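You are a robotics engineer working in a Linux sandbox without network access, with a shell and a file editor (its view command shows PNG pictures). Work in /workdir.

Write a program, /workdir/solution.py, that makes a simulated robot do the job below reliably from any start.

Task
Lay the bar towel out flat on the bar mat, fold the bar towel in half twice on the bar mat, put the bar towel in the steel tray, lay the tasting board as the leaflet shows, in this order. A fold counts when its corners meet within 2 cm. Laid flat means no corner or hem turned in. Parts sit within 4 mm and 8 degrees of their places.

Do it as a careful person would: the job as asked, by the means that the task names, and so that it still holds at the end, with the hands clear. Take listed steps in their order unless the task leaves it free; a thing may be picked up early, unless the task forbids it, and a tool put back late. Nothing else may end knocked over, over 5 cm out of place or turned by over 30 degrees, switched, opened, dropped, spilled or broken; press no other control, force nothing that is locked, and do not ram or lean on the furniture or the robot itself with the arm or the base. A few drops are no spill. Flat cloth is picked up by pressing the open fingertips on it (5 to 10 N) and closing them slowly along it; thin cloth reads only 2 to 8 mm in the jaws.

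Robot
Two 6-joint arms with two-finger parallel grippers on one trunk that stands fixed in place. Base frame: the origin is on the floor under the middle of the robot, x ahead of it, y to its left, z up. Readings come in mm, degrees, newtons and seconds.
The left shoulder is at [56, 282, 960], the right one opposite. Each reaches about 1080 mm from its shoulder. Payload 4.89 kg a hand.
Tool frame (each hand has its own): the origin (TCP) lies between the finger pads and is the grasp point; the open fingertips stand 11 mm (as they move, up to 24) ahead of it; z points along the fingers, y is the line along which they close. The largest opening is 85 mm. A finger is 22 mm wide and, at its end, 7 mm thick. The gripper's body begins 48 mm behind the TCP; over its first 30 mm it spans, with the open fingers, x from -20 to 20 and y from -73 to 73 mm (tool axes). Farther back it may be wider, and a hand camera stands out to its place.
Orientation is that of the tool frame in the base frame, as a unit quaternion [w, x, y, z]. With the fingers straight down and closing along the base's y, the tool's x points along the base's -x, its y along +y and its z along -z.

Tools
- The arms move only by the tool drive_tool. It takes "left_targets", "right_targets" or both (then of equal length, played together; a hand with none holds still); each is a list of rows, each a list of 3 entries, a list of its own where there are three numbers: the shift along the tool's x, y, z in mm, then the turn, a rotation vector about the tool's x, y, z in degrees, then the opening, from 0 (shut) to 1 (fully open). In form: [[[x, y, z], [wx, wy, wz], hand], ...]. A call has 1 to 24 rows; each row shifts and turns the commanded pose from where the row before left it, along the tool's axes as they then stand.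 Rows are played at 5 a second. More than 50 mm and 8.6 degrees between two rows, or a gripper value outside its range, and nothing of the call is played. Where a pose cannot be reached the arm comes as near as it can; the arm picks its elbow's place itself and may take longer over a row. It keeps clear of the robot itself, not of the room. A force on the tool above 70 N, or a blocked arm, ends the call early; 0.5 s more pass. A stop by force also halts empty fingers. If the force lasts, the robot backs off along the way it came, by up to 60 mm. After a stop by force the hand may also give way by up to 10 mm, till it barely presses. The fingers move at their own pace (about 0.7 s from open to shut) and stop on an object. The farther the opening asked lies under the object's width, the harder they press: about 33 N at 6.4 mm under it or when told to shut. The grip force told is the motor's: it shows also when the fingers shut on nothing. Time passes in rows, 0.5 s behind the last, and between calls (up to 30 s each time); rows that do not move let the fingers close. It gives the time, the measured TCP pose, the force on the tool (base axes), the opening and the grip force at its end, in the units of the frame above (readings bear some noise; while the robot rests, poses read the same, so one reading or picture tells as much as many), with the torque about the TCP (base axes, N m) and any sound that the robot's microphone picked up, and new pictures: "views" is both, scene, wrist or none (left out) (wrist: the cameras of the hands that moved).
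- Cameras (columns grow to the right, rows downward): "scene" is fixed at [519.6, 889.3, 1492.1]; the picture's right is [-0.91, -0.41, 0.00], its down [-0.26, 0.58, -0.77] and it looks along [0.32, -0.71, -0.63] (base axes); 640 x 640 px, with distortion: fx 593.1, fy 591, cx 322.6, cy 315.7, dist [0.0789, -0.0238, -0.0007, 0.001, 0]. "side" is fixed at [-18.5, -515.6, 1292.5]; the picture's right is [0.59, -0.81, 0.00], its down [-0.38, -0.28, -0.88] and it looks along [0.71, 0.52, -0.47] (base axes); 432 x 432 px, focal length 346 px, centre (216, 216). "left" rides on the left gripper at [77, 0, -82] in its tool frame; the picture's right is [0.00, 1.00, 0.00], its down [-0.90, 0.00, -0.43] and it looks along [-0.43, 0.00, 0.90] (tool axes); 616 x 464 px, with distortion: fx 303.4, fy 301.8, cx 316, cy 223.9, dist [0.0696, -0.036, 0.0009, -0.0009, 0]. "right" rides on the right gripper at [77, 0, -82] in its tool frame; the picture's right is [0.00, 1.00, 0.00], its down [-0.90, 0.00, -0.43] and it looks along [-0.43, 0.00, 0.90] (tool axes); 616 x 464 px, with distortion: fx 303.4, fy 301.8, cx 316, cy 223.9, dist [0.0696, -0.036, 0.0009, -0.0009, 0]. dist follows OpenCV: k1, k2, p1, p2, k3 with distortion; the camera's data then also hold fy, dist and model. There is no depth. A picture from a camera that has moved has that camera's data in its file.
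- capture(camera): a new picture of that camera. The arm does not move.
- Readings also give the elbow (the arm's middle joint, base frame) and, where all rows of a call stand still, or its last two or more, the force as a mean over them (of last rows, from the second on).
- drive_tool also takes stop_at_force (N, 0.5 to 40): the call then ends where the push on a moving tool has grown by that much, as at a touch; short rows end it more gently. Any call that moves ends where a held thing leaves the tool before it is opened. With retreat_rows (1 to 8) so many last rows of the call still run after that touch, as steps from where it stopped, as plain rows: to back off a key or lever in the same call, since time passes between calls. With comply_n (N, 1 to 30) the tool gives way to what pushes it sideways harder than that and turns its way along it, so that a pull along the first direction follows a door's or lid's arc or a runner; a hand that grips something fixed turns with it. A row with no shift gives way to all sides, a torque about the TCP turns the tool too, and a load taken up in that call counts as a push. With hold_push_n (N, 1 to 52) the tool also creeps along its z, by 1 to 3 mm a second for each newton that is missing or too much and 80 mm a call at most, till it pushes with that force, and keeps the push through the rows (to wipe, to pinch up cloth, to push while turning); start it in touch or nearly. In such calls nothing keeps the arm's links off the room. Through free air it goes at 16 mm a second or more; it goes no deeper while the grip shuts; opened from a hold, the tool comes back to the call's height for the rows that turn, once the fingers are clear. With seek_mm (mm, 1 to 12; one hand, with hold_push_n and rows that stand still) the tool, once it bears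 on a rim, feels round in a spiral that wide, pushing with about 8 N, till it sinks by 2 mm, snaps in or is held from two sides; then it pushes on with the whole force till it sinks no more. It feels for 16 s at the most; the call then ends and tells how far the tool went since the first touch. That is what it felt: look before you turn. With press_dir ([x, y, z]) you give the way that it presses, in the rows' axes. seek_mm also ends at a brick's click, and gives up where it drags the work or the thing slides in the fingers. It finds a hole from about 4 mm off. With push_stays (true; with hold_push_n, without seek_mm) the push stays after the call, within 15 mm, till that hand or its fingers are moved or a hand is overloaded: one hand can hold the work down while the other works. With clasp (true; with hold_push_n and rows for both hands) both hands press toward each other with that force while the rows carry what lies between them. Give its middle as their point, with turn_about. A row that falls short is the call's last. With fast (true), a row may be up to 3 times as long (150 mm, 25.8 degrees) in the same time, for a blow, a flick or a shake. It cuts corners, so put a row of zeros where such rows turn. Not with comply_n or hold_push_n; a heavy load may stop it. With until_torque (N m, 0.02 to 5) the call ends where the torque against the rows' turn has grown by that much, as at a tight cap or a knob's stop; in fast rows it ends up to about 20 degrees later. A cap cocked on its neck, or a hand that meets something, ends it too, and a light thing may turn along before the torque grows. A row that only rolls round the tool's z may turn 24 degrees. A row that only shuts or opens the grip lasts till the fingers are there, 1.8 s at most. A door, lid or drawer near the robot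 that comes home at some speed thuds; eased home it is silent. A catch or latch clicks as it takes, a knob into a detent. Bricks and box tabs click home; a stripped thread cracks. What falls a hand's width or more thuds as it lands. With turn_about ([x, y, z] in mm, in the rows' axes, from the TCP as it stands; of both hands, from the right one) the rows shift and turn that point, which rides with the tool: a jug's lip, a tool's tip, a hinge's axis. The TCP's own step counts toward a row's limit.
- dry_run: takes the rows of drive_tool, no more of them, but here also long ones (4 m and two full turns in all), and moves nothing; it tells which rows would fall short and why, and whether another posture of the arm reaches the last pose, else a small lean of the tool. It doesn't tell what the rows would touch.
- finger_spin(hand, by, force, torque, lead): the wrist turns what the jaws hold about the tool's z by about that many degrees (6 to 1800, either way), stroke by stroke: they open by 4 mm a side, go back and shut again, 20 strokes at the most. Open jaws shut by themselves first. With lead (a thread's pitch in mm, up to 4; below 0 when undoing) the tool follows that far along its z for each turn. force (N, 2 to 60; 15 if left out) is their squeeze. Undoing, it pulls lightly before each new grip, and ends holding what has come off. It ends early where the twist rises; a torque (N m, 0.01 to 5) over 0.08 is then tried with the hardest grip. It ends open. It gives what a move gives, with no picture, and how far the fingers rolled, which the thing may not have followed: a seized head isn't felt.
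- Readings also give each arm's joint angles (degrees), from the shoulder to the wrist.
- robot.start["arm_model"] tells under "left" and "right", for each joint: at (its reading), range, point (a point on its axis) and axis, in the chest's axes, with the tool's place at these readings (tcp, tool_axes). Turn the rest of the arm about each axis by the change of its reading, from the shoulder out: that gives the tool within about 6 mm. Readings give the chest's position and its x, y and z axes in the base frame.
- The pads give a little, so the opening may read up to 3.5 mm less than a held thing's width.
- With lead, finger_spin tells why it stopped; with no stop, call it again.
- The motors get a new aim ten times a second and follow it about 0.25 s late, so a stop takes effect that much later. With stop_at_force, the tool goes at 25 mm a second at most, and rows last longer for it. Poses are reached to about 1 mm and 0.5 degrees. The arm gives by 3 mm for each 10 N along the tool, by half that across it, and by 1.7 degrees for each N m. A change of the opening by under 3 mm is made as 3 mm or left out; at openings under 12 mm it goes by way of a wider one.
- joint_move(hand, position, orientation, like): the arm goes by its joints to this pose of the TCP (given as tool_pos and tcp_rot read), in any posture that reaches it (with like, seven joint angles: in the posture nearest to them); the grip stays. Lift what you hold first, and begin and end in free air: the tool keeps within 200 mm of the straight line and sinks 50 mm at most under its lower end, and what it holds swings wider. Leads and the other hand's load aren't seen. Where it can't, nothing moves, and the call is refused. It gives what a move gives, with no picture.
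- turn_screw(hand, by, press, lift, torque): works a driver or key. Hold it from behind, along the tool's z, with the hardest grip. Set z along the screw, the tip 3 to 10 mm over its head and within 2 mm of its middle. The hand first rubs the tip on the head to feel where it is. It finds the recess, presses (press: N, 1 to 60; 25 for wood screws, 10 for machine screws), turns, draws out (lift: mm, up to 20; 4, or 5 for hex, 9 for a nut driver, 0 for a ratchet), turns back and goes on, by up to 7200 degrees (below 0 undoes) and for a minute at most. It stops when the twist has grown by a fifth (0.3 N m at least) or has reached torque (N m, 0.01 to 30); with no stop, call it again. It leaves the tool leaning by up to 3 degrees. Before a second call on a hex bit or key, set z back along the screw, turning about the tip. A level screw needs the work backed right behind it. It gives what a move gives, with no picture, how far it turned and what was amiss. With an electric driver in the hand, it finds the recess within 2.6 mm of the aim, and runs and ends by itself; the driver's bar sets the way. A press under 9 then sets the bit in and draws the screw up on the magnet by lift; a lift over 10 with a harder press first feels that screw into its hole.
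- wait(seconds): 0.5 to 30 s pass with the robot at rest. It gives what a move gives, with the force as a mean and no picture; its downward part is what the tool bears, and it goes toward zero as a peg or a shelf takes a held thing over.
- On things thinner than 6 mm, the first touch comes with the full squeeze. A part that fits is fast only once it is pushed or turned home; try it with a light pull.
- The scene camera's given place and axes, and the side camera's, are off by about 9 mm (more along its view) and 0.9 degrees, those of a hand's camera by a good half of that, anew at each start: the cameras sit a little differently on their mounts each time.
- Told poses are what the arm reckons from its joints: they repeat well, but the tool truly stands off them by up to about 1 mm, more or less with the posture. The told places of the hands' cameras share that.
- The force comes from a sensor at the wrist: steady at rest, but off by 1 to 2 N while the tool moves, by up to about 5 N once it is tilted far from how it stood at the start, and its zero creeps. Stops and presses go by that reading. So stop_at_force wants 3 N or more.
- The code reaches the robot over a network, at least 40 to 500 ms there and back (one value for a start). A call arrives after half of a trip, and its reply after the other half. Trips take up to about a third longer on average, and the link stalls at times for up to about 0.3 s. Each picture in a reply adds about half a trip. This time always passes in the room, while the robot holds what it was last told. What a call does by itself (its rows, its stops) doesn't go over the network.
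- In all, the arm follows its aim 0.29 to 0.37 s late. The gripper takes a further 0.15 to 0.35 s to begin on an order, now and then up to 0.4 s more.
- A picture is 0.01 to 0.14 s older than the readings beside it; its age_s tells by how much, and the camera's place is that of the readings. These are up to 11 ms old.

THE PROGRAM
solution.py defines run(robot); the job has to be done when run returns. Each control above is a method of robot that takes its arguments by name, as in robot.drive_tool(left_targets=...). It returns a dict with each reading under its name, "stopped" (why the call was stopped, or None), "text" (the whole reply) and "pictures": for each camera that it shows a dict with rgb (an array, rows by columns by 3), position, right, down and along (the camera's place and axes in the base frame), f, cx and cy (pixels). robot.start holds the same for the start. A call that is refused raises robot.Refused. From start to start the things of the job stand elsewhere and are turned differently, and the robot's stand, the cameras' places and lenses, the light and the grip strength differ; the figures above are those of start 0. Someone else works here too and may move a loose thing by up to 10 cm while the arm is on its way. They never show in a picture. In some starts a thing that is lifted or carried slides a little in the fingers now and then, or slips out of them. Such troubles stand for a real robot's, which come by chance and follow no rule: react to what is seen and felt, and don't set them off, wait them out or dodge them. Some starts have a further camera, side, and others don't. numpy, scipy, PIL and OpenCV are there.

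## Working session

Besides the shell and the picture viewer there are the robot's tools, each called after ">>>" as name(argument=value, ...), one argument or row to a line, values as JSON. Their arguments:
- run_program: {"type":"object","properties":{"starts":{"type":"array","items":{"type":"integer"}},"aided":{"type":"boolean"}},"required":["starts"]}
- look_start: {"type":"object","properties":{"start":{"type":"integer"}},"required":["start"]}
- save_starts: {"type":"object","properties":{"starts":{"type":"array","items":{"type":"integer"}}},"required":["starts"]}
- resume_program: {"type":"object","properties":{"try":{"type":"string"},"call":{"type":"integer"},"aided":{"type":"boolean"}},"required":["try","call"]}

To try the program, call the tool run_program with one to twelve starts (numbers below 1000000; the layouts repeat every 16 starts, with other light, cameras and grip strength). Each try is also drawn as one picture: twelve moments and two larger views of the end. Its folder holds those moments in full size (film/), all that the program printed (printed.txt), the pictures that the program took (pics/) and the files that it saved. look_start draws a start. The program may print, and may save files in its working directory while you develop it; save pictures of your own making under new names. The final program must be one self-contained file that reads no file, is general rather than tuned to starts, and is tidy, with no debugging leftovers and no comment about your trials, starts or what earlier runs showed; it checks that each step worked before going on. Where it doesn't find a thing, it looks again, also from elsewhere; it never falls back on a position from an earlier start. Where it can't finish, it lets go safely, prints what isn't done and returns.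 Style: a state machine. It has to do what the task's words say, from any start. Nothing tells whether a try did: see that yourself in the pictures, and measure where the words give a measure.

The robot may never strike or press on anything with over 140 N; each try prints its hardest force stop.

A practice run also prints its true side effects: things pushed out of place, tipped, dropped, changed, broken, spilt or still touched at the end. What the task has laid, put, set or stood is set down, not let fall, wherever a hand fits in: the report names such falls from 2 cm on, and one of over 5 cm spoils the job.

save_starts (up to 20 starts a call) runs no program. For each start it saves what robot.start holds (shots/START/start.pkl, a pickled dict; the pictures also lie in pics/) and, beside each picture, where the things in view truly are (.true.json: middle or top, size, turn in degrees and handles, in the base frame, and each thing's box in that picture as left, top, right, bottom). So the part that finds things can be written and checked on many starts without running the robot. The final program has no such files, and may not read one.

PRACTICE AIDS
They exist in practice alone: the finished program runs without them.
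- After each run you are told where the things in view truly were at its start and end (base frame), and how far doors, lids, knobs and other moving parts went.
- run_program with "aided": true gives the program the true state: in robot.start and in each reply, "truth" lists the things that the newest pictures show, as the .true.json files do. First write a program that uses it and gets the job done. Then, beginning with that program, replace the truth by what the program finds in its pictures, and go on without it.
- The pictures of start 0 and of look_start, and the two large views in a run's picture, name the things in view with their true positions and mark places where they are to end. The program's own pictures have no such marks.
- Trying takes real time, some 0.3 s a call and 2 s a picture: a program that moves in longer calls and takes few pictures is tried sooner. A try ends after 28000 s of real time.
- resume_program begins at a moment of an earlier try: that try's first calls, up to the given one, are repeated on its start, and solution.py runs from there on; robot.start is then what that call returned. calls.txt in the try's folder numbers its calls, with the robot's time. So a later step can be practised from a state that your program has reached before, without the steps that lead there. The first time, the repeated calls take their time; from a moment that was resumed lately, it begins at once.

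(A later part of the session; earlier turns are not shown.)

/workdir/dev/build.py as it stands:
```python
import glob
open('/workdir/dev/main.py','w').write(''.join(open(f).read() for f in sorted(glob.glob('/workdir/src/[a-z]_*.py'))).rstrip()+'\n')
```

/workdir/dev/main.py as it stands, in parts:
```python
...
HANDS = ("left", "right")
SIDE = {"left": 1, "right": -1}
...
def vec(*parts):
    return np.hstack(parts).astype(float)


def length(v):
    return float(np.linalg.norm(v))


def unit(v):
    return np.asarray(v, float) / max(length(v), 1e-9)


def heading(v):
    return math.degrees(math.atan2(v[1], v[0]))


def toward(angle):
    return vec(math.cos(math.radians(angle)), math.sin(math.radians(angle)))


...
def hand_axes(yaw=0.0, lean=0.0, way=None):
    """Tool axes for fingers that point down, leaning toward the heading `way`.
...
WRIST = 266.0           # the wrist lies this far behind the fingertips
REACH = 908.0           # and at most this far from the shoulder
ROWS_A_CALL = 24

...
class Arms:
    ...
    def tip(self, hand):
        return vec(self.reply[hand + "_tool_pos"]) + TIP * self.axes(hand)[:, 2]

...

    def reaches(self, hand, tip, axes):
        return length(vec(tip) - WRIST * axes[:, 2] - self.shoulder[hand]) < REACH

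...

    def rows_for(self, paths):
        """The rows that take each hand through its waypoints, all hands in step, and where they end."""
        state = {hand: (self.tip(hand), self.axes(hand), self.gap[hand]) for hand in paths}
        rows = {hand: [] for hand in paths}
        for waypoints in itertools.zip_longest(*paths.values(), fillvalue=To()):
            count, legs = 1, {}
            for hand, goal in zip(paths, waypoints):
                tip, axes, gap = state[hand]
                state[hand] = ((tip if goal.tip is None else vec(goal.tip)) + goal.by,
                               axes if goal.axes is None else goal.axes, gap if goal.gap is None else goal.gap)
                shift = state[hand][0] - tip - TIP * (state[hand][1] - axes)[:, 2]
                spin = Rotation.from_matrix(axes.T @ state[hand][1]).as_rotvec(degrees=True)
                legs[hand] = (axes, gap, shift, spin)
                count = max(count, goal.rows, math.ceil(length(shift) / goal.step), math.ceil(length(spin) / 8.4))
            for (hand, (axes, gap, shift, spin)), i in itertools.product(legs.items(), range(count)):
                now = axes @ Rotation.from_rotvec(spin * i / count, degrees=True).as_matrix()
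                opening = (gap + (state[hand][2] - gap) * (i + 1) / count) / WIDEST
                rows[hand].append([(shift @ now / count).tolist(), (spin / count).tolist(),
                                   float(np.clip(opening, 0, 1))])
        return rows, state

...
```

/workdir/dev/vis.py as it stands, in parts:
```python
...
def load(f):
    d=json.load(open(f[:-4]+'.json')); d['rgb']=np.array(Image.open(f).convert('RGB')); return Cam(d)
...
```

View /workdir/view/m.png

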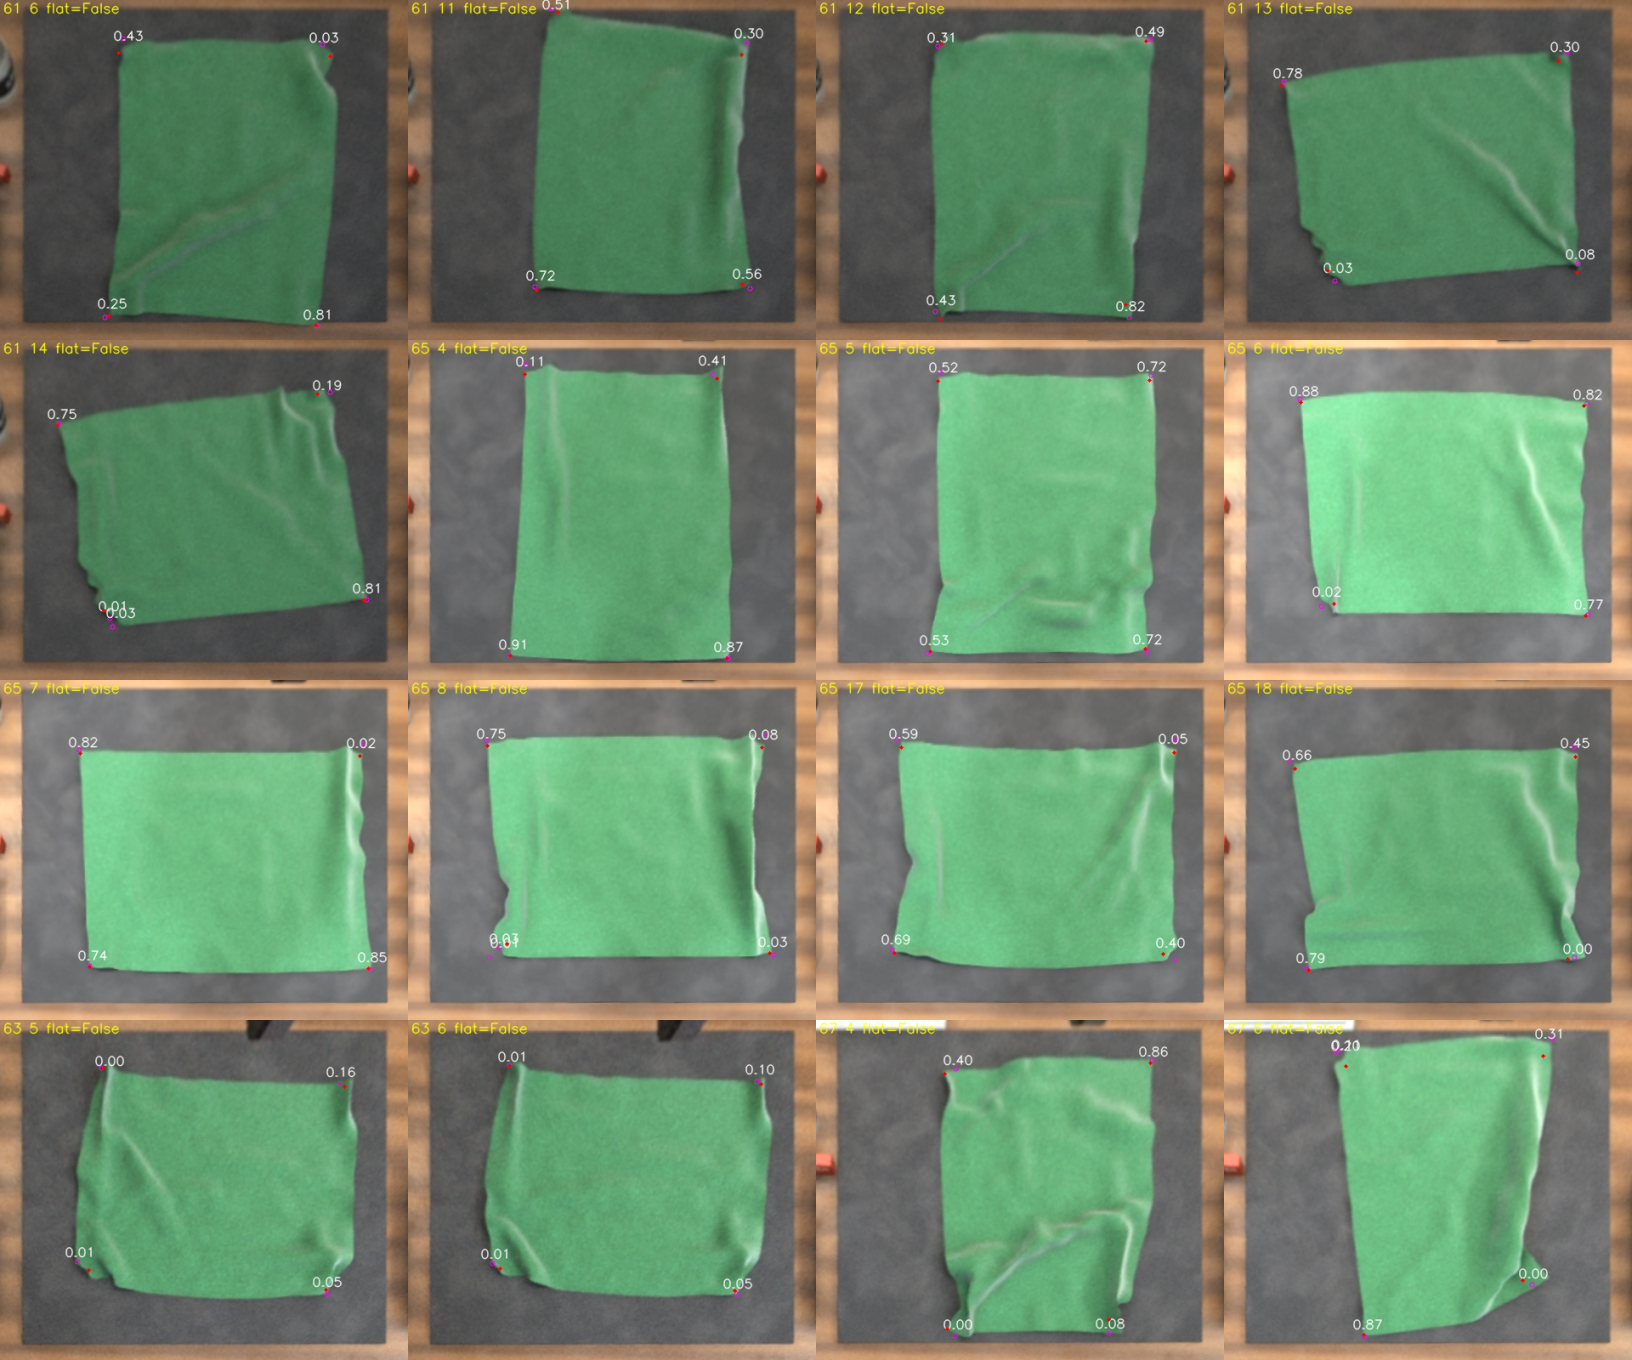

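```bash
cd /workdir && python3 - <<'EOF'
p='/workdir/src/c_arms.py'; s=open(p).read()
a=s.index('    def reaches('); b=s.index('    def rows_for')
s=s[:a]+'''    def links(self, hand, tip, axes):
        """Balls (middles, radii) that cover the arm and its hand in this pose, or None if it is out of reach."""
        shoulder, up = self.shoulder[hand], vec(0, 0, 1)
        wrist = vec(tip) - WRIST * axes[:, 2]
        span = (wrist - shoulder)[:2]
        if length(span) < 2 * WRIST_OFFSET:
            return None
        ahead = vec(toward(heading(span) + SIDE[hand] * math.degrees(math.asin(WRIST_OFFSET / length(span)))), 0)
        inward = SIDE[hand] * np.cross(ahead, up)
        knuckle = wrist + WRIST_LINK * unit(np.cross(axes[:, 2], inward)) * SIDE[hand]
        end = knuckle - WRIST_OFFSET * inward
        distance = length(end - shoulder)
        if distance > UPPER_ARM + FOREARM - 8:
            return None
        along = (distance ** 2 + UPPER_ARM ** 2 - FOREARM ** 2) / (2 * distance)
        line = (end - shoulder) / distance
        elbow = shoulder + along * line + math.sqrt(UPPER_ARM ** 2 - along ** 2) * unit(up - line * line[2])
        palm = vec(tip) - 85 * axes[:, 2]
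        parts = [(shoulder + WRIST_OFFSET * inward, elbow + WRIST_OFFSET * inward, 65), (elbow, end, 50),
                 (end, knuckle, 55), (knuckle, wrist, 55), (wrist - 25 * axes[:, 2], palm - 40 * axes[:, 2], 52),
                 (palm - 45 * axes[:, 1], palm + 45 * axes[:, 1], 28), (palm, vec(tip), 22),
                 (palm - 30 * axes[:, 2], palm - 30 * axes[:, 2] + 80 * axes[:, 0], 32)]
        return (np.vstack([np.linspace(a, b, 8) for a, b, _ in parts]), np.repeat([r for _, _, r in parts], 8))

    def reaches(self, hand, tip, axes):
        return self.links(hand, tip, axes) is not None

    def clearance(self, poses):
        """The room left between the two arms at {hand: (tip, axes)}; far below zero if one is out of reach."""
        left, right = (self.links(hand, *poses.get(hand, (self.tip(hand), self.axes(hand)))) for hand in HANDS)
        if left is None or right is None:
            return -1000.0
        return float((np.linalg.norm(left[0][:, None] - right[0], axis=2) - left[1][:, None] - right[1]).min())

    def leaning(self, hand, tip, yaw=0.0, least=0.0):
        """Axes at this yaw that lean just enough to reach the tip, with both fingertips level; or None."""
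        outward = toward(yaw) @ (vec(tip) - self.shoulder[hand])[:2]
        for lean in np.arange(least, 36, 3.0):
            axes = hand_axes(yaw, math.copysign(lean, outward))
            if self.reaches(hand, tip, axes):
                return axes
        return None

'''+s[b:]
s=s.replace('''REACH = 908.0           # and at most this far from the shoulder
''','''UPPER_ARM, FOREARM, WRIST_OFFSET, WRIST_LINK = 425.0, 392.0, 134.0, 100.0
''')
open(p,'w').write(s)
EOF
python3 dev/build.py; cd dev; cat > fake.py <<'EOF'
import pickle
from main import *
class R: start=pickle.load(open('/workdir/shots/0/start.pkl','rb'))
arms=Arms(R)
EOF
python3 - <<'EOF'
from fake import *
np.set_printoptions(precision=0,suppress=True)
for h in HANDS:
    L=arms.links(h,arms.tip(h),arms.axes(h))[0]; print(h,L[8],L[15],L[23],L[31],R.start[h+'_elbow'])
def pair(l,r,p1=False,lean=0,z=746):
    l,r=vec(l),vec(r); u=unit(l-r); a=heading(u)-90
    if p1: P={'left':(vec(l-u*10,z),hand_axes(a-90,lean)),'right':(vec(r+u*10,z),hand_axes(a+90,lean))}
    else: P={h:(vec(p,z),arms.leaning(h,vec(p,z+90),a)) for h,p in (('left',l-u*45),('right',r+u*45))}
    return round(arms.clearance(P)) if all(v[1] is not None for v in P.values()) else None
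for n,l,r in [('66 hit',(908,121),(662,70)),('69 hit',(742,-50),(765,-203)),('meet',(675,-43),(783,-227)),('meet',(646,77),(619,-124)),('meet',(713,140),(869,-15)),('ok',(640,151),(844,8)),('ok',(625,109),(622,-144)),('ok',(632,-157),(953,-162)),('ok',(662,136),(910,117))]:
    print(n,pair(l,r),[pair(l,r,True,k) for k in (0,15,25)])
for d in (125,165,250,330):
    for a in (0,30,45,60,90):
        u=toward(90+a)*d/2; print(d,a,[pair(vec(790,-20)+u,vec(790,-20)-u,True,k) for k in (0,10,20,30)],end=' | ')
    print()
for x in (900,930,960,990): print(x,[arms.reaches('left',vec(x,150,z),hand_axes(0,0)) for z in (746,840,1000)],[arms.reaches('left',vec(x,150,z),hand_axes(-90,25,0)) for z in (746,840,1000,1100)])
EOF
```

```text
left [ 105.  419. 1383.] [ 479.  409. 1266.] [ 475.  275. 1266.] [ 575.  272. 1266.] [104.0, 412.0, 1383.0]
right [  61. -420. 1385.] [ 442. -358. 1315.] [ 421. -226. 1315.] [ 519. -210. 1315.] [60.0, -413.1, 1384.8]
66 hit -30 [34, -1000, -1000]
69 hit -56 [25, 91, 91]
meet -23 [65, 149, 149]
meet -33 [73, 139, 139]
meet -16 [69, -1000, -1000]
ok 13 [81, -1000, -1000]
ok 17 [123, 189, 189]
ok 23 [-1000, -1000, -1000]
ok 21 [-1000, -1000, -1000]
125 0 [-5, 44, 61, 61] | 125 30 [-8, 44, 61, 61] | 125 45 [-18, 44, 61, 61] | 125 60 [-33, 35, -1000, -1000] | 125 90 [-77, -1000, -1000, -1000] | 
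165 0 [35, 84, 101, 101] | 165 30 [30, 84, 101, 101] | 165 45 [16, 84, 101, 101] | 165 60 [-6, 70, -1000, -1000] | 165 90 [-51, -1000, -1000, -1000] | 
250 0 [120, 169, 186, 186] | 250 30 [108, 169, 186, 186] | 250 45 [86, 168, 186, -1000] | 250 60 [62, -1000, -1000, -1000] | 250 90 [-1000, -1000, -1000, -1000] | 
330 0 [200, 249, 266, 266] | 330 30 [180, 249, 266, 266] | 330 45 [156, 241, -1000, -1000] | 330 60 [-1000, -1000, -1000, -1000] | 330 90 [-1000, -1000, -1000, -1000] | 
900 [True, True, False] [True, True, True, True]
930 [True, False, False] [True, True, True, True]
960 [False, False, False] [True, True, True, True]
990 [False, False, False] [True, True, True, False]
```

```bash
cd /workdir; ls; ls src dev runs; wc -l src/*.py; cat solution.py; cat src/a_geometry.py src/b_camera.py
```

```text
dev
pics
runs
shots
solution.py
src
start0
view
dev:
__pycache__
base.py
build.py
data.py
ex.py
fake.py
harness.py
main.py
mont.py
pick.py
t_cal.py
t_col.py
t_tow.py
vis.py

runs:
002_start0
003_start10
003_start13
003_start14
003_start4
004_start16
004_start17
004_start18
004_start19
004_start20
004_start21
004_start22
004_start23
005_start24
005_start25
005_start26
005_start27
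005_start28
005_start29
005_start30
005_start31
005_start32
005_start33
006_start30
007_start30
008_start30
009_start48
009_start49
009_start50
009_start51
009_start52
009_start53
009_start54
009_start55
009_start56
009_start57
010_start60
010_start61
010_start62
010_start63
010_start64
010_start65
010_start66
010_start67
010_start68
010_start69
010_start70
010_start71

src:
a_geometry.py
b_camera.py
c_arms.py
d_towel_sight.py
e_survey.py
f_towel_work.py
z_dev.py
  114 src/a_geometry.py
  199 src/b_camera.py
  142 src/c_arms.py
   85 src/d_towel_sight.py
   55 src/e_survey.py
  213 src/f_towel_work.py
    1 src/z_dev.py
  809 total
import sys
sys.path.insert(0,'/workdir/dev')
from harness import *
def run(robot):
    spy=begin(robot); arms=Arms(spy); rnd=random.Random(START)
    mat=survey(arms); np.set_printoptions(precision=1); log('mat',mat.middle,round(mat.angle,2),mat.size,round(mat.z,1),arms.mounts); np.set_printoptions(precision=0)
    pickle.dump((mat,arms.mounts,arms.balance),open('cal.pkl','wb'))
    w=TowelWork(arms,mat)
    while time.time()-T0<1500:
        t=w.see()
        snap(spy,t,f'flat={t.found and towel_lies_flat(t)}')
        if not t.found: break
        PAR.update(gap=rnd.choice([36,44]),tail=rnd.choice([3,8,14]),inset=rnd.choice([5,9,13]),sweep=rnd.choice([0,10]),press=rnd.choice([0,3,3]),extra=rnd.choice([0,6]))
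        if mat.outside(t.middle)>-40:
            PAR.update(tail=10,inset=12); w.fetch(t)
        else:
            log('PAR',PAR); w.spread(t)
"""Lay a bar towel flat, fold it twice, put it in the tray, then lay the tasting board.

Everything is found with the two hand cameras. Lengths are mm, angles degrees, forces N.
"""
import itertools
import math
from dataclasses import dataclass, field
from functools import cached_property

import cv2
import numpy as np
from scipy.ndimage import gaussian_filter1d
from scipy.optimize import least_squares
from scipy.spatial.transform import Rotation

HANDS = ("left", "right")
SIDE = {"left": 1, "right": -1}
OTHER = {"left": "right", "right": "left"}


class Trouble(Exception):
    """A step cannot be finished."""


# ---------------------------------------------------------------- geometry

def vec(*parts):
    return np.hstack(parts).astype(float)


def length(v):
    return float(np.linalg.norm(v))


def unit(v):
    return np.asarray(v, float) / max(length(v), 1e-9)


def heading(v):
    return math.degrees(math.atan2(v[1], v[0]))


def toward(angle):
    return vec(math.cos(math.radians(angle)), math.sin(math.radians(angle)))


def left_of(v):
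    return vec(-v[1], v[0])


def wrap(angle, period=360):
    return (angle + period / 2) % period - period / 2


def turn(axis, angle):
    return Rotation.from_rotvec(unit(axis) * math.radians(angle)).as_matrix()


def hand_axes(yaw=0.0, lean=0.0, way=None):
    """Tool axes for fingers that point down, leaning toward the heading `way`.

    At yaw 0 they close along the base's y and the camera looks ahead; it also leans that way by default.
    """
    ahead = toward(yaw if way is None else way)
    return turn((ahead[1], -ahead[0], 0), lean) @ turn((0, 0, 1), yaw) @ np.diag([-1.0, 1.0, -1.0])


@dataclass
class Box:
    """A level rectangle: its middle, the heading of its first side, both sides, its height."""
    middle: np.ndarray
    angle: float
    size: np.ndarray
    z: float = 0.0

    @property
    def axes(self):
        return np.array([toward(self.angle), toward(self.angle + 90)])

    def local(self, points):
        return (np.asarray(points)[..., :2] - self.middle) @ self.axes.T

    def world(self, points):
        return self.middle + np.asarray(points, float) @ self.axes

    def corners(self):
        return self.world(np.array([[1, 1], [-1, 1], [-1, -1], [1, -1]]) * self.size / 2)

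    def outside(self, points):
        """How far the points lie outside; below zero inside."""
        return (np.abs(self.local(points)) - self.size / 2).max(-1)


def fit_box(points, tolerance=3.0):
    """The rectangle that most of an outline follows, with the share of the outline that does."""
    centre = np.median(points, axis=0)
    best = (-1, None)
    for angle in np.arange(-45, 45, 1.0):
        box = Box(centre, angle, np.zeros(2))
        local = box.local(points)
        votes, limits = 0, []
        for axis, sign in itertools.product((0, 1), (1, -1)):
            counts = np.bincount(np.maximum(sign * local[:, axis], 0).astype(int), minlength=12)
            counts = gaussian_filter1d(np.r_[0, counts[1:]].astype(float), tolerance / 2, mode="constant")
            votes += counts.max()
            limits.append(sign * (counts.argmax() + 0.5))
        if votes > best[0]:
            high, low = vec(limits[0::2]), vec(limits[1::2])
            best = (votes, vec(box.world((high + low) / 2), angle, high - low))
    fit = least_squares(lambda q: Box(q[:2], q[2], q[3:]).outside(points), best[1],
                        loss="cauchy", f_scale=tolerance / 2)
    return Box(fit.x[:2], fit.x[2], fit.x[3:]), float(np.mean(np.abs(fit.fun) < tolerance))


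# ---------------------------------------------------------------- pictures

FINGER_ROW = 0.585      # share of a hand picture's height below which the fingers may hide things


class View:
    """A hand camera's picture.

    `mount` is the shift and turn by which the camera sits off its told place; `balance` undoes its colour cast.
    """

    def __init__(self, picture, mount=None, balance=1.0):
        mount = np.zeros(6) if mount is None else mount
        told = np.array([picture["right"], picture["down"], picture["along"]], float)
        self.picture, self.balance = picture, balance
        self.position = vec(picture["position"]) + mount[:3] @ told
        self.axes = Rotation.from_rotvec(np.radians(mount[3:])).as_matrix() @ told
        self.focal = vec(picture["f"], picture.get("fy", picture["f"]))
        self.centre = vec(picture["cx"], picture["cy"])
        self.dist = vec(picture.get("dist", np.zeros(5)))

    @cached_property
    def rgb(self):
        return (np.asarray(self.picture["rgb"]) * self.balance).astype(np.float32)

    def project(self, points):
        q = (np.asarray(points, float) - self.position) @ self.axes.T
        depth = np.maximum(q[..., 2], 1e-3)
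        x, y = q[..., 0] / depth, q[..., 1] / depth
        r2 = np.minimum(x * x + y * y, 2.2)
        k1, k2, p1, p2, k3 = self.dist
        gain = 1 + r2 * (k1 + r2 * (k2 + r2 * k3))
        bent = np.stack([x * gain + 2 * p1 * x * y + p2 * (r2 + 2 * x * x),
                         y * gain + 2 * p2 * x * y + p1 * (r2 + 2 * y * y)], -1)
        return bent * self.focal + self.centre

    def rays(self, pixels):
        plain = (np.asarray(pixels, float).reshape(-1, 1, 2) - self.centre) / self.focal
        plain = cv2.undistortPoints(plain, np.eye(3), self.dist).reshape(-1, 2)
        return np.c_[plain, np.ones(len(plain))] @ self.axes

    def on_level(self, pixels, z):
        """Where the pixels' rays meet the height z."""
        rays = self.rays(pixels)
        return self.position[:2] + rays[:, :2] * ((z - self.position[2]) / rays[:, 2:])

    def sees(self, pixels, margin=3):
        """Whether the pixels lie in the picture and clear of the open fingers."""
        rows, columns = self.rgb.shape[:2]
        u, v = pixels[..., 0], pixels[..., 1]
        between = (np.abs(u - self.centre[0]) < 0.11 * columns) & (v < 0.85 * rows)
        return (u > margin) & (u < columns - margin) & (v > margin) & ((v < FINGER_ROW * rows) | between)

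    def sample(self, points, image=None):
        """The picture's values at points of the room (rows by columns by 3), and which of them it sees."""
        pixels = self.project(points).astype(np.float32)
        image = self.rgb if image is None else image
        return cv2.remap(image, pixels[..., 0], pixels[..., 1], cv2.INTER_LINEAR), self.sees(pixels)


def at_height(points, z):
    points = np.asarray(points, float)
    return np.concatenate([points, np.broadcast_to(z, points.shape[:-1])[..., None]], -1)


class Plan:
    """What a view shows of a level, drawn to scale: columns along the base's x, rows along its y."""

    def __init__(self, view, middle, reach, z, step=1.0):
        self.origin, self.step = vec(middle) - reach, step
        x, y = (np.arange(0, 2 * r, step) for r in np.broadcast_to(reach, 2))
        self.points = self.origin + np.stack(np.meshgrid(x, y), -1)
        self.rgb, self.seen = view.sample(at_height(self.points, z))

    def at(self, image, points):
        """Values of an image of this plan at points of the level."""
        cells = ((np.asarray(points) - self.origin) / self.step).astype(np.float32)
        flat = cells.reshape(-1, 1, 2) if cells.ndim < 3 else cells
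        values = cv2.remap(image.astype(np.float32), flat[..., 0], flat[..., 1], cv2.INTER_LINEAR)
        return values.reshape(cells.shape[:-1] + image.shape[2:])

    def outline(self, mask):
        """The outline of the mask's largest part, counter-clockwise, or None."""
        contours, _ = cv2.findContours(mask.astype(np.uint8), cv2.RETR_EXTERNAL, cv2.CHAIN_APPROX_NONE)
        if not contours:
            return None
        contour = max(contours, key=cv2.contourArea)
        points = self.origin + contour[:, 0] * self.step
        return points if cv2.contourArea(contour, oriented=True) > 0 else points[::-1]


def blur(image, sigma):
    return cv2.GaussianBlur(image.astype(np.float32), (0, 0), sigma)


def disc(radius):
    return cv2.getStructuringElement(cv2.MORPH_ELLIPSE, (2 * int(radius) + 1,) * 2)


def opened(mask, radius):
    return cv2.morphologyEx(mask.astype(np.uint8), cv2.MORPH_OPEN, disc(radius)) > 0


def warmth(rgb):
    """Near zero on grey things and about 0.7 on the wood, in light or shade."""
    return np.log((rgb[..., 0] + 4.0) / (rgb[..., 2] + 4.0))


def greenness(rgb):
    """Near one on the towel; near zero or below on other things."""
    red, green, blue = np.moveaxis(np.log(rgb + 2.0), -1, 0)
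    return np.minimum((green - red) / 0.5, np.minimum(green - blue, 0.8 - (green - blue)) / 0.33)


# ---------------------------------------------------------------- the mat, and the cameras' mounts

def find_mat(view, z):
    """The large, dark, plain grey rectangle that a view shows at about the height z."""
    plan = Plan(view, view.on_level([view.centre * (1, 0.65)], z)[0], 420, z, step=2.0)
    rgb = blur(plan.rgb, 1.2)
    warm, light = warmth(rgb), np.log(rgb.sum(-1) + 10)
    busy = blur(np.abs(light - blur(light, 3)), 3) > 0.035
    plain = plan.seen & (warm < 0.33) & (greenness(rgb) < 0.4) & ~busy
    depth = cv2.distanceTransform(np.pad(plain, 1).astype(np.uint8), cv2.DIST_L2, 5)[1:-1, 1:-1]
    if depth.max() * plan.step < 50:
        return None
    core = depth > 0.7 * depth.max()
    seed = plan.points[np.unravel_index(depth.argmax(), depth.shape)]
    wood = warm > np.median(warm[core]) + 0.25
    spokes = np.array([toward(a) for a in np.arange(0, 360, 0.5)])
    points = seed + spokes[:, None] * np.arange(30, 420.0)[:, None]
    hits = plan.at(wood & plan.seen, points) > 0.5
    rim = points[np.arange(len(spokes)), hits.argmax(1)][hits.any(1)]
    if len(rim) < 200:
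        return None
    mat, share = fit_box(rim, 4.0)
    mat.z = z
    return mat if share > 0.5 and mat.size.min() > 200 else None


def mat_edge_pixels(view, mat, reach):
    """Pixels at which the mat's top gives way to the wood, each with the side that it belongs to."""
    offsets = np.arange(-reach - 4, reach + 4.01, 0.25)
    pixels, sides = [], []
    for axis, sign in itertools.product((0, 1), (1, -1)):
        if sign * mat.local(view.position)[axis] > mat.size[axis] / 2 + 40:
            continue
        along = np.arange(-mat.size[1 - axis] / 2 + 15, mat.size[1 - axis] / 2 - 15, 5.0)
        local = np.zeros((len(along), len(offsets), 2))
        local[..., axis] = sign * (mat.size[axis] / 2 + offsets)
        local[..., 1 - axis] = along[:, None]
        points = at_height(mat.world(local), mat.z)
        colours, seen = view.sample(points)
        profile = gaussian_filter1d(warmth(colours), 2, axis=1)
        inner, outer = profile[:, :10].mean(1), profile[:, -10:].mean(1)
        good = seen.all(1) & (outer - inner > 0.25) & (outer - inner < 1.1) & (inner < 0.35)
        share = np.clip((profile - inner[:, None]) / np.maximum(outer - inner, 0.1)[:, None], 0, 1)
        edge = np.clip((1 - np.clip(2 * share - 0.5, 0, 1)).sum(1), 0, len(offsets) - 1)
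        found = points[:, 0] + (points[:, 1] - points[:, 0]) * (edge[:, None] - 0.5)
        pixels += list(view.project(found[good]))
        sides += [(axis, sign)] * int(good.sum())
    return np.array(pixels).reshape(-1, 2), np.array(sides, int).reshape(-1, 2)


def colour_balance(view, mat):
    """The gains that make the mat neutral grey in this camera."""
    colours, seen = view.sample(at_height(mat.world(np.mgrid[-20:21, -20:21].T / 45 * mat.size), mat.z))
    grey = np.median(colours[seen & (greenness(colours) < 0.3)], 0)
    return grey.mean() / grey


def calibrate(pictures, mat, touched):
    """Fit the mat's place and both cameras' mounts so that all (hand, picture) pairs agree on its edges.

    The mat's height is fitted too, unless it has been `touched`.
    """
    def unpack(q):
        return {"left": q[:6], "right": q[6:12]}, Box(q[12:14], q[14], q[15:17], mat.z if touched else q[17])

    def misfit(q, edges):
        mounts, box = unpack(q)
        parts = [q[:12] / np.tile([5, 5, 8, 0.5, 0.5, 0.5], 2), (q[17:] - mat.z) / 100]
        for (hand, picture), (pixels, sides) in zip(pictures, edges):
            if len(pixels):
                view = View(picture, mounts[hand])
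                points = view.on_level(pixels, box.z)
                off = sides[:, 1] * box.local(points)[np.arange(len(sides)), sides[:, 0]] - box.size[sides[:, 0]] / 2
                parts.append(off * 300 / np.linalg.norm(at_height(points, box.z) - view.position, axis=1))
        return np.concatenate(parts)

    q = vec(np.zeros(12), mat.middle, mat.angle, mat.size, mat.z)
    for reach, scale in ((30, 5.0), (12, 2.0), (4, 1.0), (3, 0.7)):
        mounts, box = unpack(q)
        edges = [mat_edge_pixels(View(picture, mounts[hand]), box, reach) for hand, picture in pictures]
        fit = least_squares(misfit, q, args=(edges,), loss="soft_l1", f_scale=scale, x_scale="jac", max_nfev=25)
        q = fit.x
    return *unpack(q), float(np.median(np.abs(fit.fun[13:]))) if len(fit.fun) > 300 else math.inf
```

```bash
cd /workdir; cat src/c_arms.py src/d_towel_sight.py
```

```text
# ---------------------------------------------------------------- arms

TIP = 24.0              # the shut fingertips stand this far ahead of the TCP
WIDEST = 85.0
WRIST = 266.0           # the wrist lies this far behind the fingertips
UPPER_ARM, FOREARM, WRIST_OFFSET, WRIST_LINK = 425.0, 392.0, 134.0, 100.0
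ROWS_A_CALL = 24


@dataclass
class To:
    """A waypoint for a hand's fingertips; what is left out stays as it is."""
    tip: np.ndarray = None
    axes: np.ndarray = None
    gap: float = None
    by: tuple = (0, 0, 0)
    rows: int = 1
    step: float = 45.0


class Arms:
    def __init__(self, robot):
        self.robot = robot
        self.reply = robot.start
        self.gap = {hand: min(robot.start[hand + "_opening"], WIDEST) for hand in HANDS}
        self.mounts = {hand: np.zeros(6) for hand in HANDS}
        self.balance = {hand: 1.0 for hand in HANDS}
        chest, chest_axes = vec(robot.start["chest position"]), np.array(robot.start["chest axes"])
        self.shoulder = {}
        for hand in HANDS:
            joints = chest + np.array(robot.start["arm_model"][hand]["point"]) @ chest_axes
            self.shoulder[hand] = vec(joints[0, :2], joints[1, 2])

    def axes(self, hand):
        w, x, y, z = self.reply[hand + "_tcp_rot"]
        return Rotation.from_quat([x, y, z, w]).as_matrix()

    def tip(self, hand):
        return vec(self.reply[hand + "_tool_pos"]) + TIP * self.axes(hand)[:, 2]

    def opening(self, hand):
        return self.reply[hand + "_opening"]

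    def force(self, hand):
        return vec(self.reply[hand + "_ft_force"])

    def holds(self, hand):
        return self.gap[hand] < self.opening(hand) - 0.6

    def links(self, hand, tip, axes):
        """Balls (middles, radii) that cover the arm and its hand in this pose, or None if it is out of reach."""
        shoulder, up = self.shoulder[hand], vec(0, 0, 1)
        wrist = vec(tip) - WRIST * axes[:, 2]
        span = (wrist - shoulder)[:2]
        if length(span) < 2 * WRIST_OFFSET:
            return None
        ahead = vec(toward(heading(span) + SIDE[hand] * math.degrees(math.asin(WRIST_OFFSET / length(span)))), 0)
        inward = SIDE[hand] * np.cross(ahead, up)
        knuckle = wrist + WRIST_LINK * unit(np.cross(axes[:, 2], inward)) * SIDE[hand]
        end = knuckle - WRIST_OFFSET * inward
        distance = length(end - shoulder)
        if distance > UPPER_ARM + FOREARM - 8:
            return None
        along = (distance ** 2 + UPPER_ARM ** 2 - FOREARM ** 2) / (2 * distance)
        line = (end - shoulder) / distance
        elbow = shoulder + along * line + math.sqrt(UPPER_ARM ** 2 - along ** 2) * unit(up - line * line[2])
        palm = vec(tip) - 85 * axes[:, 2]
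        parts = [(shoulder + WRIST_OFFSET * inward, elbow + WRIST_OFFSET * inward, 65), (elbow, end, 50),
                 (end, knuckle, 55), (knuckle, wrist, 55), (wrist - 25 * axes[:, 2], palm - 40 * axes[:, 2], 52),
                 (palm - 45 * axes[:, 1], palm + 45 * axes[:, 1], 28), (palm, vec(tip), 22),
                 (palm - 30 * axes[:, 2], palm - 30 * axes[:, 2] + 80 * axes[:, 0], 32)]
        return (np.vstack([np.linspace(a, b, 8) for a, b, _ in parts]), np.repeat([r for _, _, r in parts], 8))

    def reaches(self, hand, tip, axes):
        return self.links(hand, tip, axes) is not None

    def clearance(self, poses):
        """The room left between the two arms at {hand: (tip, axes)}; far below zero if one is out of reach."""
        left, right = (self.links(hand, *poses.get(hand, (self.tip(hand), self.axes(hand)))) for hand in HANDS)
        if left is None or right is None:
            return -1000.0
        return float((np.linalg.norm(left[0][:, None] - right[0], axis=2) - left[1][:, None] - right[1]).min())

    def leaning(self, hand, tip, yaw=0.0, least=0.0):
        """Axes at this yaw that lean just enough to reach the tip, with both fingertips level; or None."""
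        outward = toward(yaw) @ (vec(tip) - self.shoulder[hand])[:2]
        for lean in np.arange(least, 36, 3.0):
            axes = hand_axes(yaw, math.copysign(lean, outward))
            if self.reaches(hand, tip, axes):
                return axes
        return None

    def rows_for(self, paths):
        """The rows that take each hand through its waypoints, all hands in step, and where they end."""
        state = {hand: (self.tip(hand), self.axes(hand), self.gap[hand]) for hand in paths}
        rows = {hand: [] for hand in paths}
        for waypoints in itertools.zip_longest(*paths.values(), fillvalue=To()):
            count, legs = 1, {}
            for hand, goal in zip(paths, waypoints):
                tip, axes, gap = state[hand]
                state[hand] = ((tip if goal.tip is None else vec(goal.tip)) + goal.by,
                               axes if goal.axes is None else goal.axes, gap if goal.gap is None else goal.gap)
                shift = state[hand][0] - tip - TIP * (state[hand][1] - axes)[:, 2]
                spin = Rotation.from_matrix(axes.T @ state[hand][1]).as_rotvec(degrees=True)
                legs[hand] = (axes, gap, shift, spin)
                count = max(count, goal.rows, math.ceil(length(shift) / goal.step), math.ceil(length(spin) / 8.4))
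            for (hand, (axes, gap, shift, spin)), i in itertools.product(legs.items(), range(count)):
                now = axes @ Rotation.from_rotvec(spin * i / count, degrees=True).as_matrix()
                opening = (gap + (state[hand][2] - gap) * (i + 1) / count) / WIDEST
                rows[hand].append([(shift @ now / count).tolist(), (spin / count).tolist(),
                                   float(np.clip(opening, 0, 1))])
        return rows, state

    def move(self, paths, look=False, **options):
        """Play {hand: waypoints}. True unless the move was stopped or fell short."""
        rows, ends = self.rows_for({hand: [way] if isinstance(way, To) else way for hand, way in paths.items()})
        total = len(next(iter(rows.values())))
        for first in range(0, total, ROWS_A_CALL):
            part = {hand + "_targets": rows[hand][first:first + ROWS_A_CALL] for hand in rows}
            views = "wrist" if look and first + ROWS_A_CALL >= total else "none"
            self.reply = self.robot.drive_tool(views=views, **part, **options)
            for hand in rows:
                self.gap[hand] = part[hand + "_targets"][-1][2] * WIDEST
            if self.reply["stopped"]:
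                return False
        return "hold_push_n" in options or all(length(self.tip(hand) - ends[hand][0]) < 10 for hand in rows)

    def picture(self, hand):
        shown = self.reply.get("pictures") or {}
        return shown[hand] if hand in shown else self.robot.capture(camera=hand)["pictures"][hand]

    def view(self, hand):
        return View(self.picture(hand), self.mounts[hand], self.balance[hand])

    def look(self, poses):
        """Take empty hands to {hand: (tip, axes)}, open them and give their views."""
        for _ in range(3):
            if self.move({hand: [To(tip, axes, WIDEST), To()] for hand, (tip, axes) in poses.items()}, look=True):
                break
        return [self.view(hand) for hand in poses]


# ---------------------------------------------------------------- seeing the towel

TOWEL_SIZE = vec(330, 250)


@dataclass
class Corner:
    """A point of the towel's outline at which it turns outward."""
    point: np.ndarray       # where the two sides meet
    tip: np.ndarray         # the nearest point of the cloth
    sides: tuple            # the directions of the two sides, away from it
    angle: float
    clean: float            # from 0 to 1: how much it looks like a bare, square corner of one layer


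class Towel:
    """The towel seen from above: the green that all views agree on."""

    def __init__(self, views, middle, reach, z):
        plans = [Plan(view, middle, reach, z) for view in views]
        self.plan = plans[0]
        greens = [plan.rgb[..., 1] - (plan.rgb[..., 0] + plan.rgb[..., 2]) / 2 for plan in plans]
        agreed, seen = np.ones(self.plan.seen.shape, bool), np.zeros(self.plan.seen.shape, bool)
        for plan, green in zip(plans, greens):
            surely = opened(greenness(blur(plan.rgb, 1.5)) > 0.55, 4)
            level = blur(green * surely, 5) / np.maximum(blur(surely, 5), 1e-3)
            near = cv2.dilate(surely.astype(np.uint8), disc(8)) > 0
            agreed &= (near & (blur(green, 0.7) > 0.45 * level) & (greenness(blur(plan.rgb, 0.7)) > 0.1)) | surely | ~plan.seen
            seen |= plan.seen
        outline = self.plan.outline(opened(agreed & seen, 1))
        self.found = outline is not None and cv2.contourArea(outline.astype(np.float32)) > 3000
        if not self.found:
            return
        self.mask = cv2.fillPoly(np.zeros(seen.shape, np.uint8), [(outline - self.plan.origin).round().astype(int)], 1)
        self.area = float(self.mask.sum())
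        self.middle = self.plan.points[self.mask > 0].mean(0)
        self.whole = not (cv2.dilate(np.pad(self.mask, 1), disc(2)) > 0)[~np.pad(seen, 1)].any()
        self.depth = cv2.distanceTransform(self.mask, cv2.DIST_L2, 5)
        slopes = [np.hypot(*np.gradient(blur(np.log(plan.rgb[..., 1] + 8), 2))) * plan.seen for plan in plans]
        self.creases = np.max(slopes, 0) * (self.depth > 6)
        self.outline = self.resampled(outline)
        self.corners = self.find_corners()

    @staticmethod
    def resampled(outline):
        """The outline, smoothed, with a point every millimetre."""
        ring = gaussian_filter1d(outline, 1.2, axis=0, mode="wrap")
        ring = np.vstack([ring, ring[:1]])
        run = vec(0, np.cumsum(np.linalg.norm(np.diff(ring, axis=0), axis=1)))
        return np.column_stack([np.interp(np.arange(run[-1]), run, ring[:, axis]) for axis in (0, 1)])

    def find_corners(self):
        ring = self.outline
        before, after = ring - np.roll(ring, 24, 0), np.roll(ring, -24, 0) - ring
        bend = wrap(np.degrees(np.arctan2(after[:, 1], after[:, 0]) - np.arctan2(before[:, 1], before[:, 0])))
        bend = gaussian_filter1d(bend, 2, mode="wrap")
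        peaks = (bend > 38) & (bend >= np.max([np.roll(bend, k) for k in range(-22, 23)], 0))
        return [self.corner_at(i) for i in np.flatnonzero(peaks)]

    def corner_at(self, index):
        lines, crooked = [], 0.0
        for way in (1, -1):
            side = self.outline.take(index + way * np.arange(16, 60), 0, mode="wrap")
            direction = np.linalg.svd(side - side.mean(0))[2][0]
            direction *= np.sign(direction @ (side[-1] - side[0]))
            lines.append((side.mean(0), direction))
            crooked = max(crooked, float(np.std((side - side.mean(0)) @ left_of(direction))))
        (a, u), (b, v) = lines
        angle = (heading(v) - heading(u)) % 360
        tip = point = self.outline[index]
        if 45 < angle < 135:
            meeting = a + u * np.linalg.solve(np.column_stack([u, -v]), b - a)[0]
            if length(meeting - tip) < 25:
                point = meeting
                tip = self.outline[np.linalg.norm(self.outline - point, axis=1).argmin()]
        near = (np.linalg.norm(self.plan.points - tip, axis=2) < 55) & (self.depth > 6)
        creased = np.percentile(self.creases[near], 95) if near.any() else 1.0
        flaws = vec((angle - 90) / 18, crooked / 1.5, length(point - tip) / 9, creased / 0.022)
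        return Corner(point, tip, (u, v), angle, float(np.exp(-flaws @ flaws / 2)))

    def inside(self, points):
        """How far within the outline the points lie."""
        return self.plan.at(self.depth, points)
```

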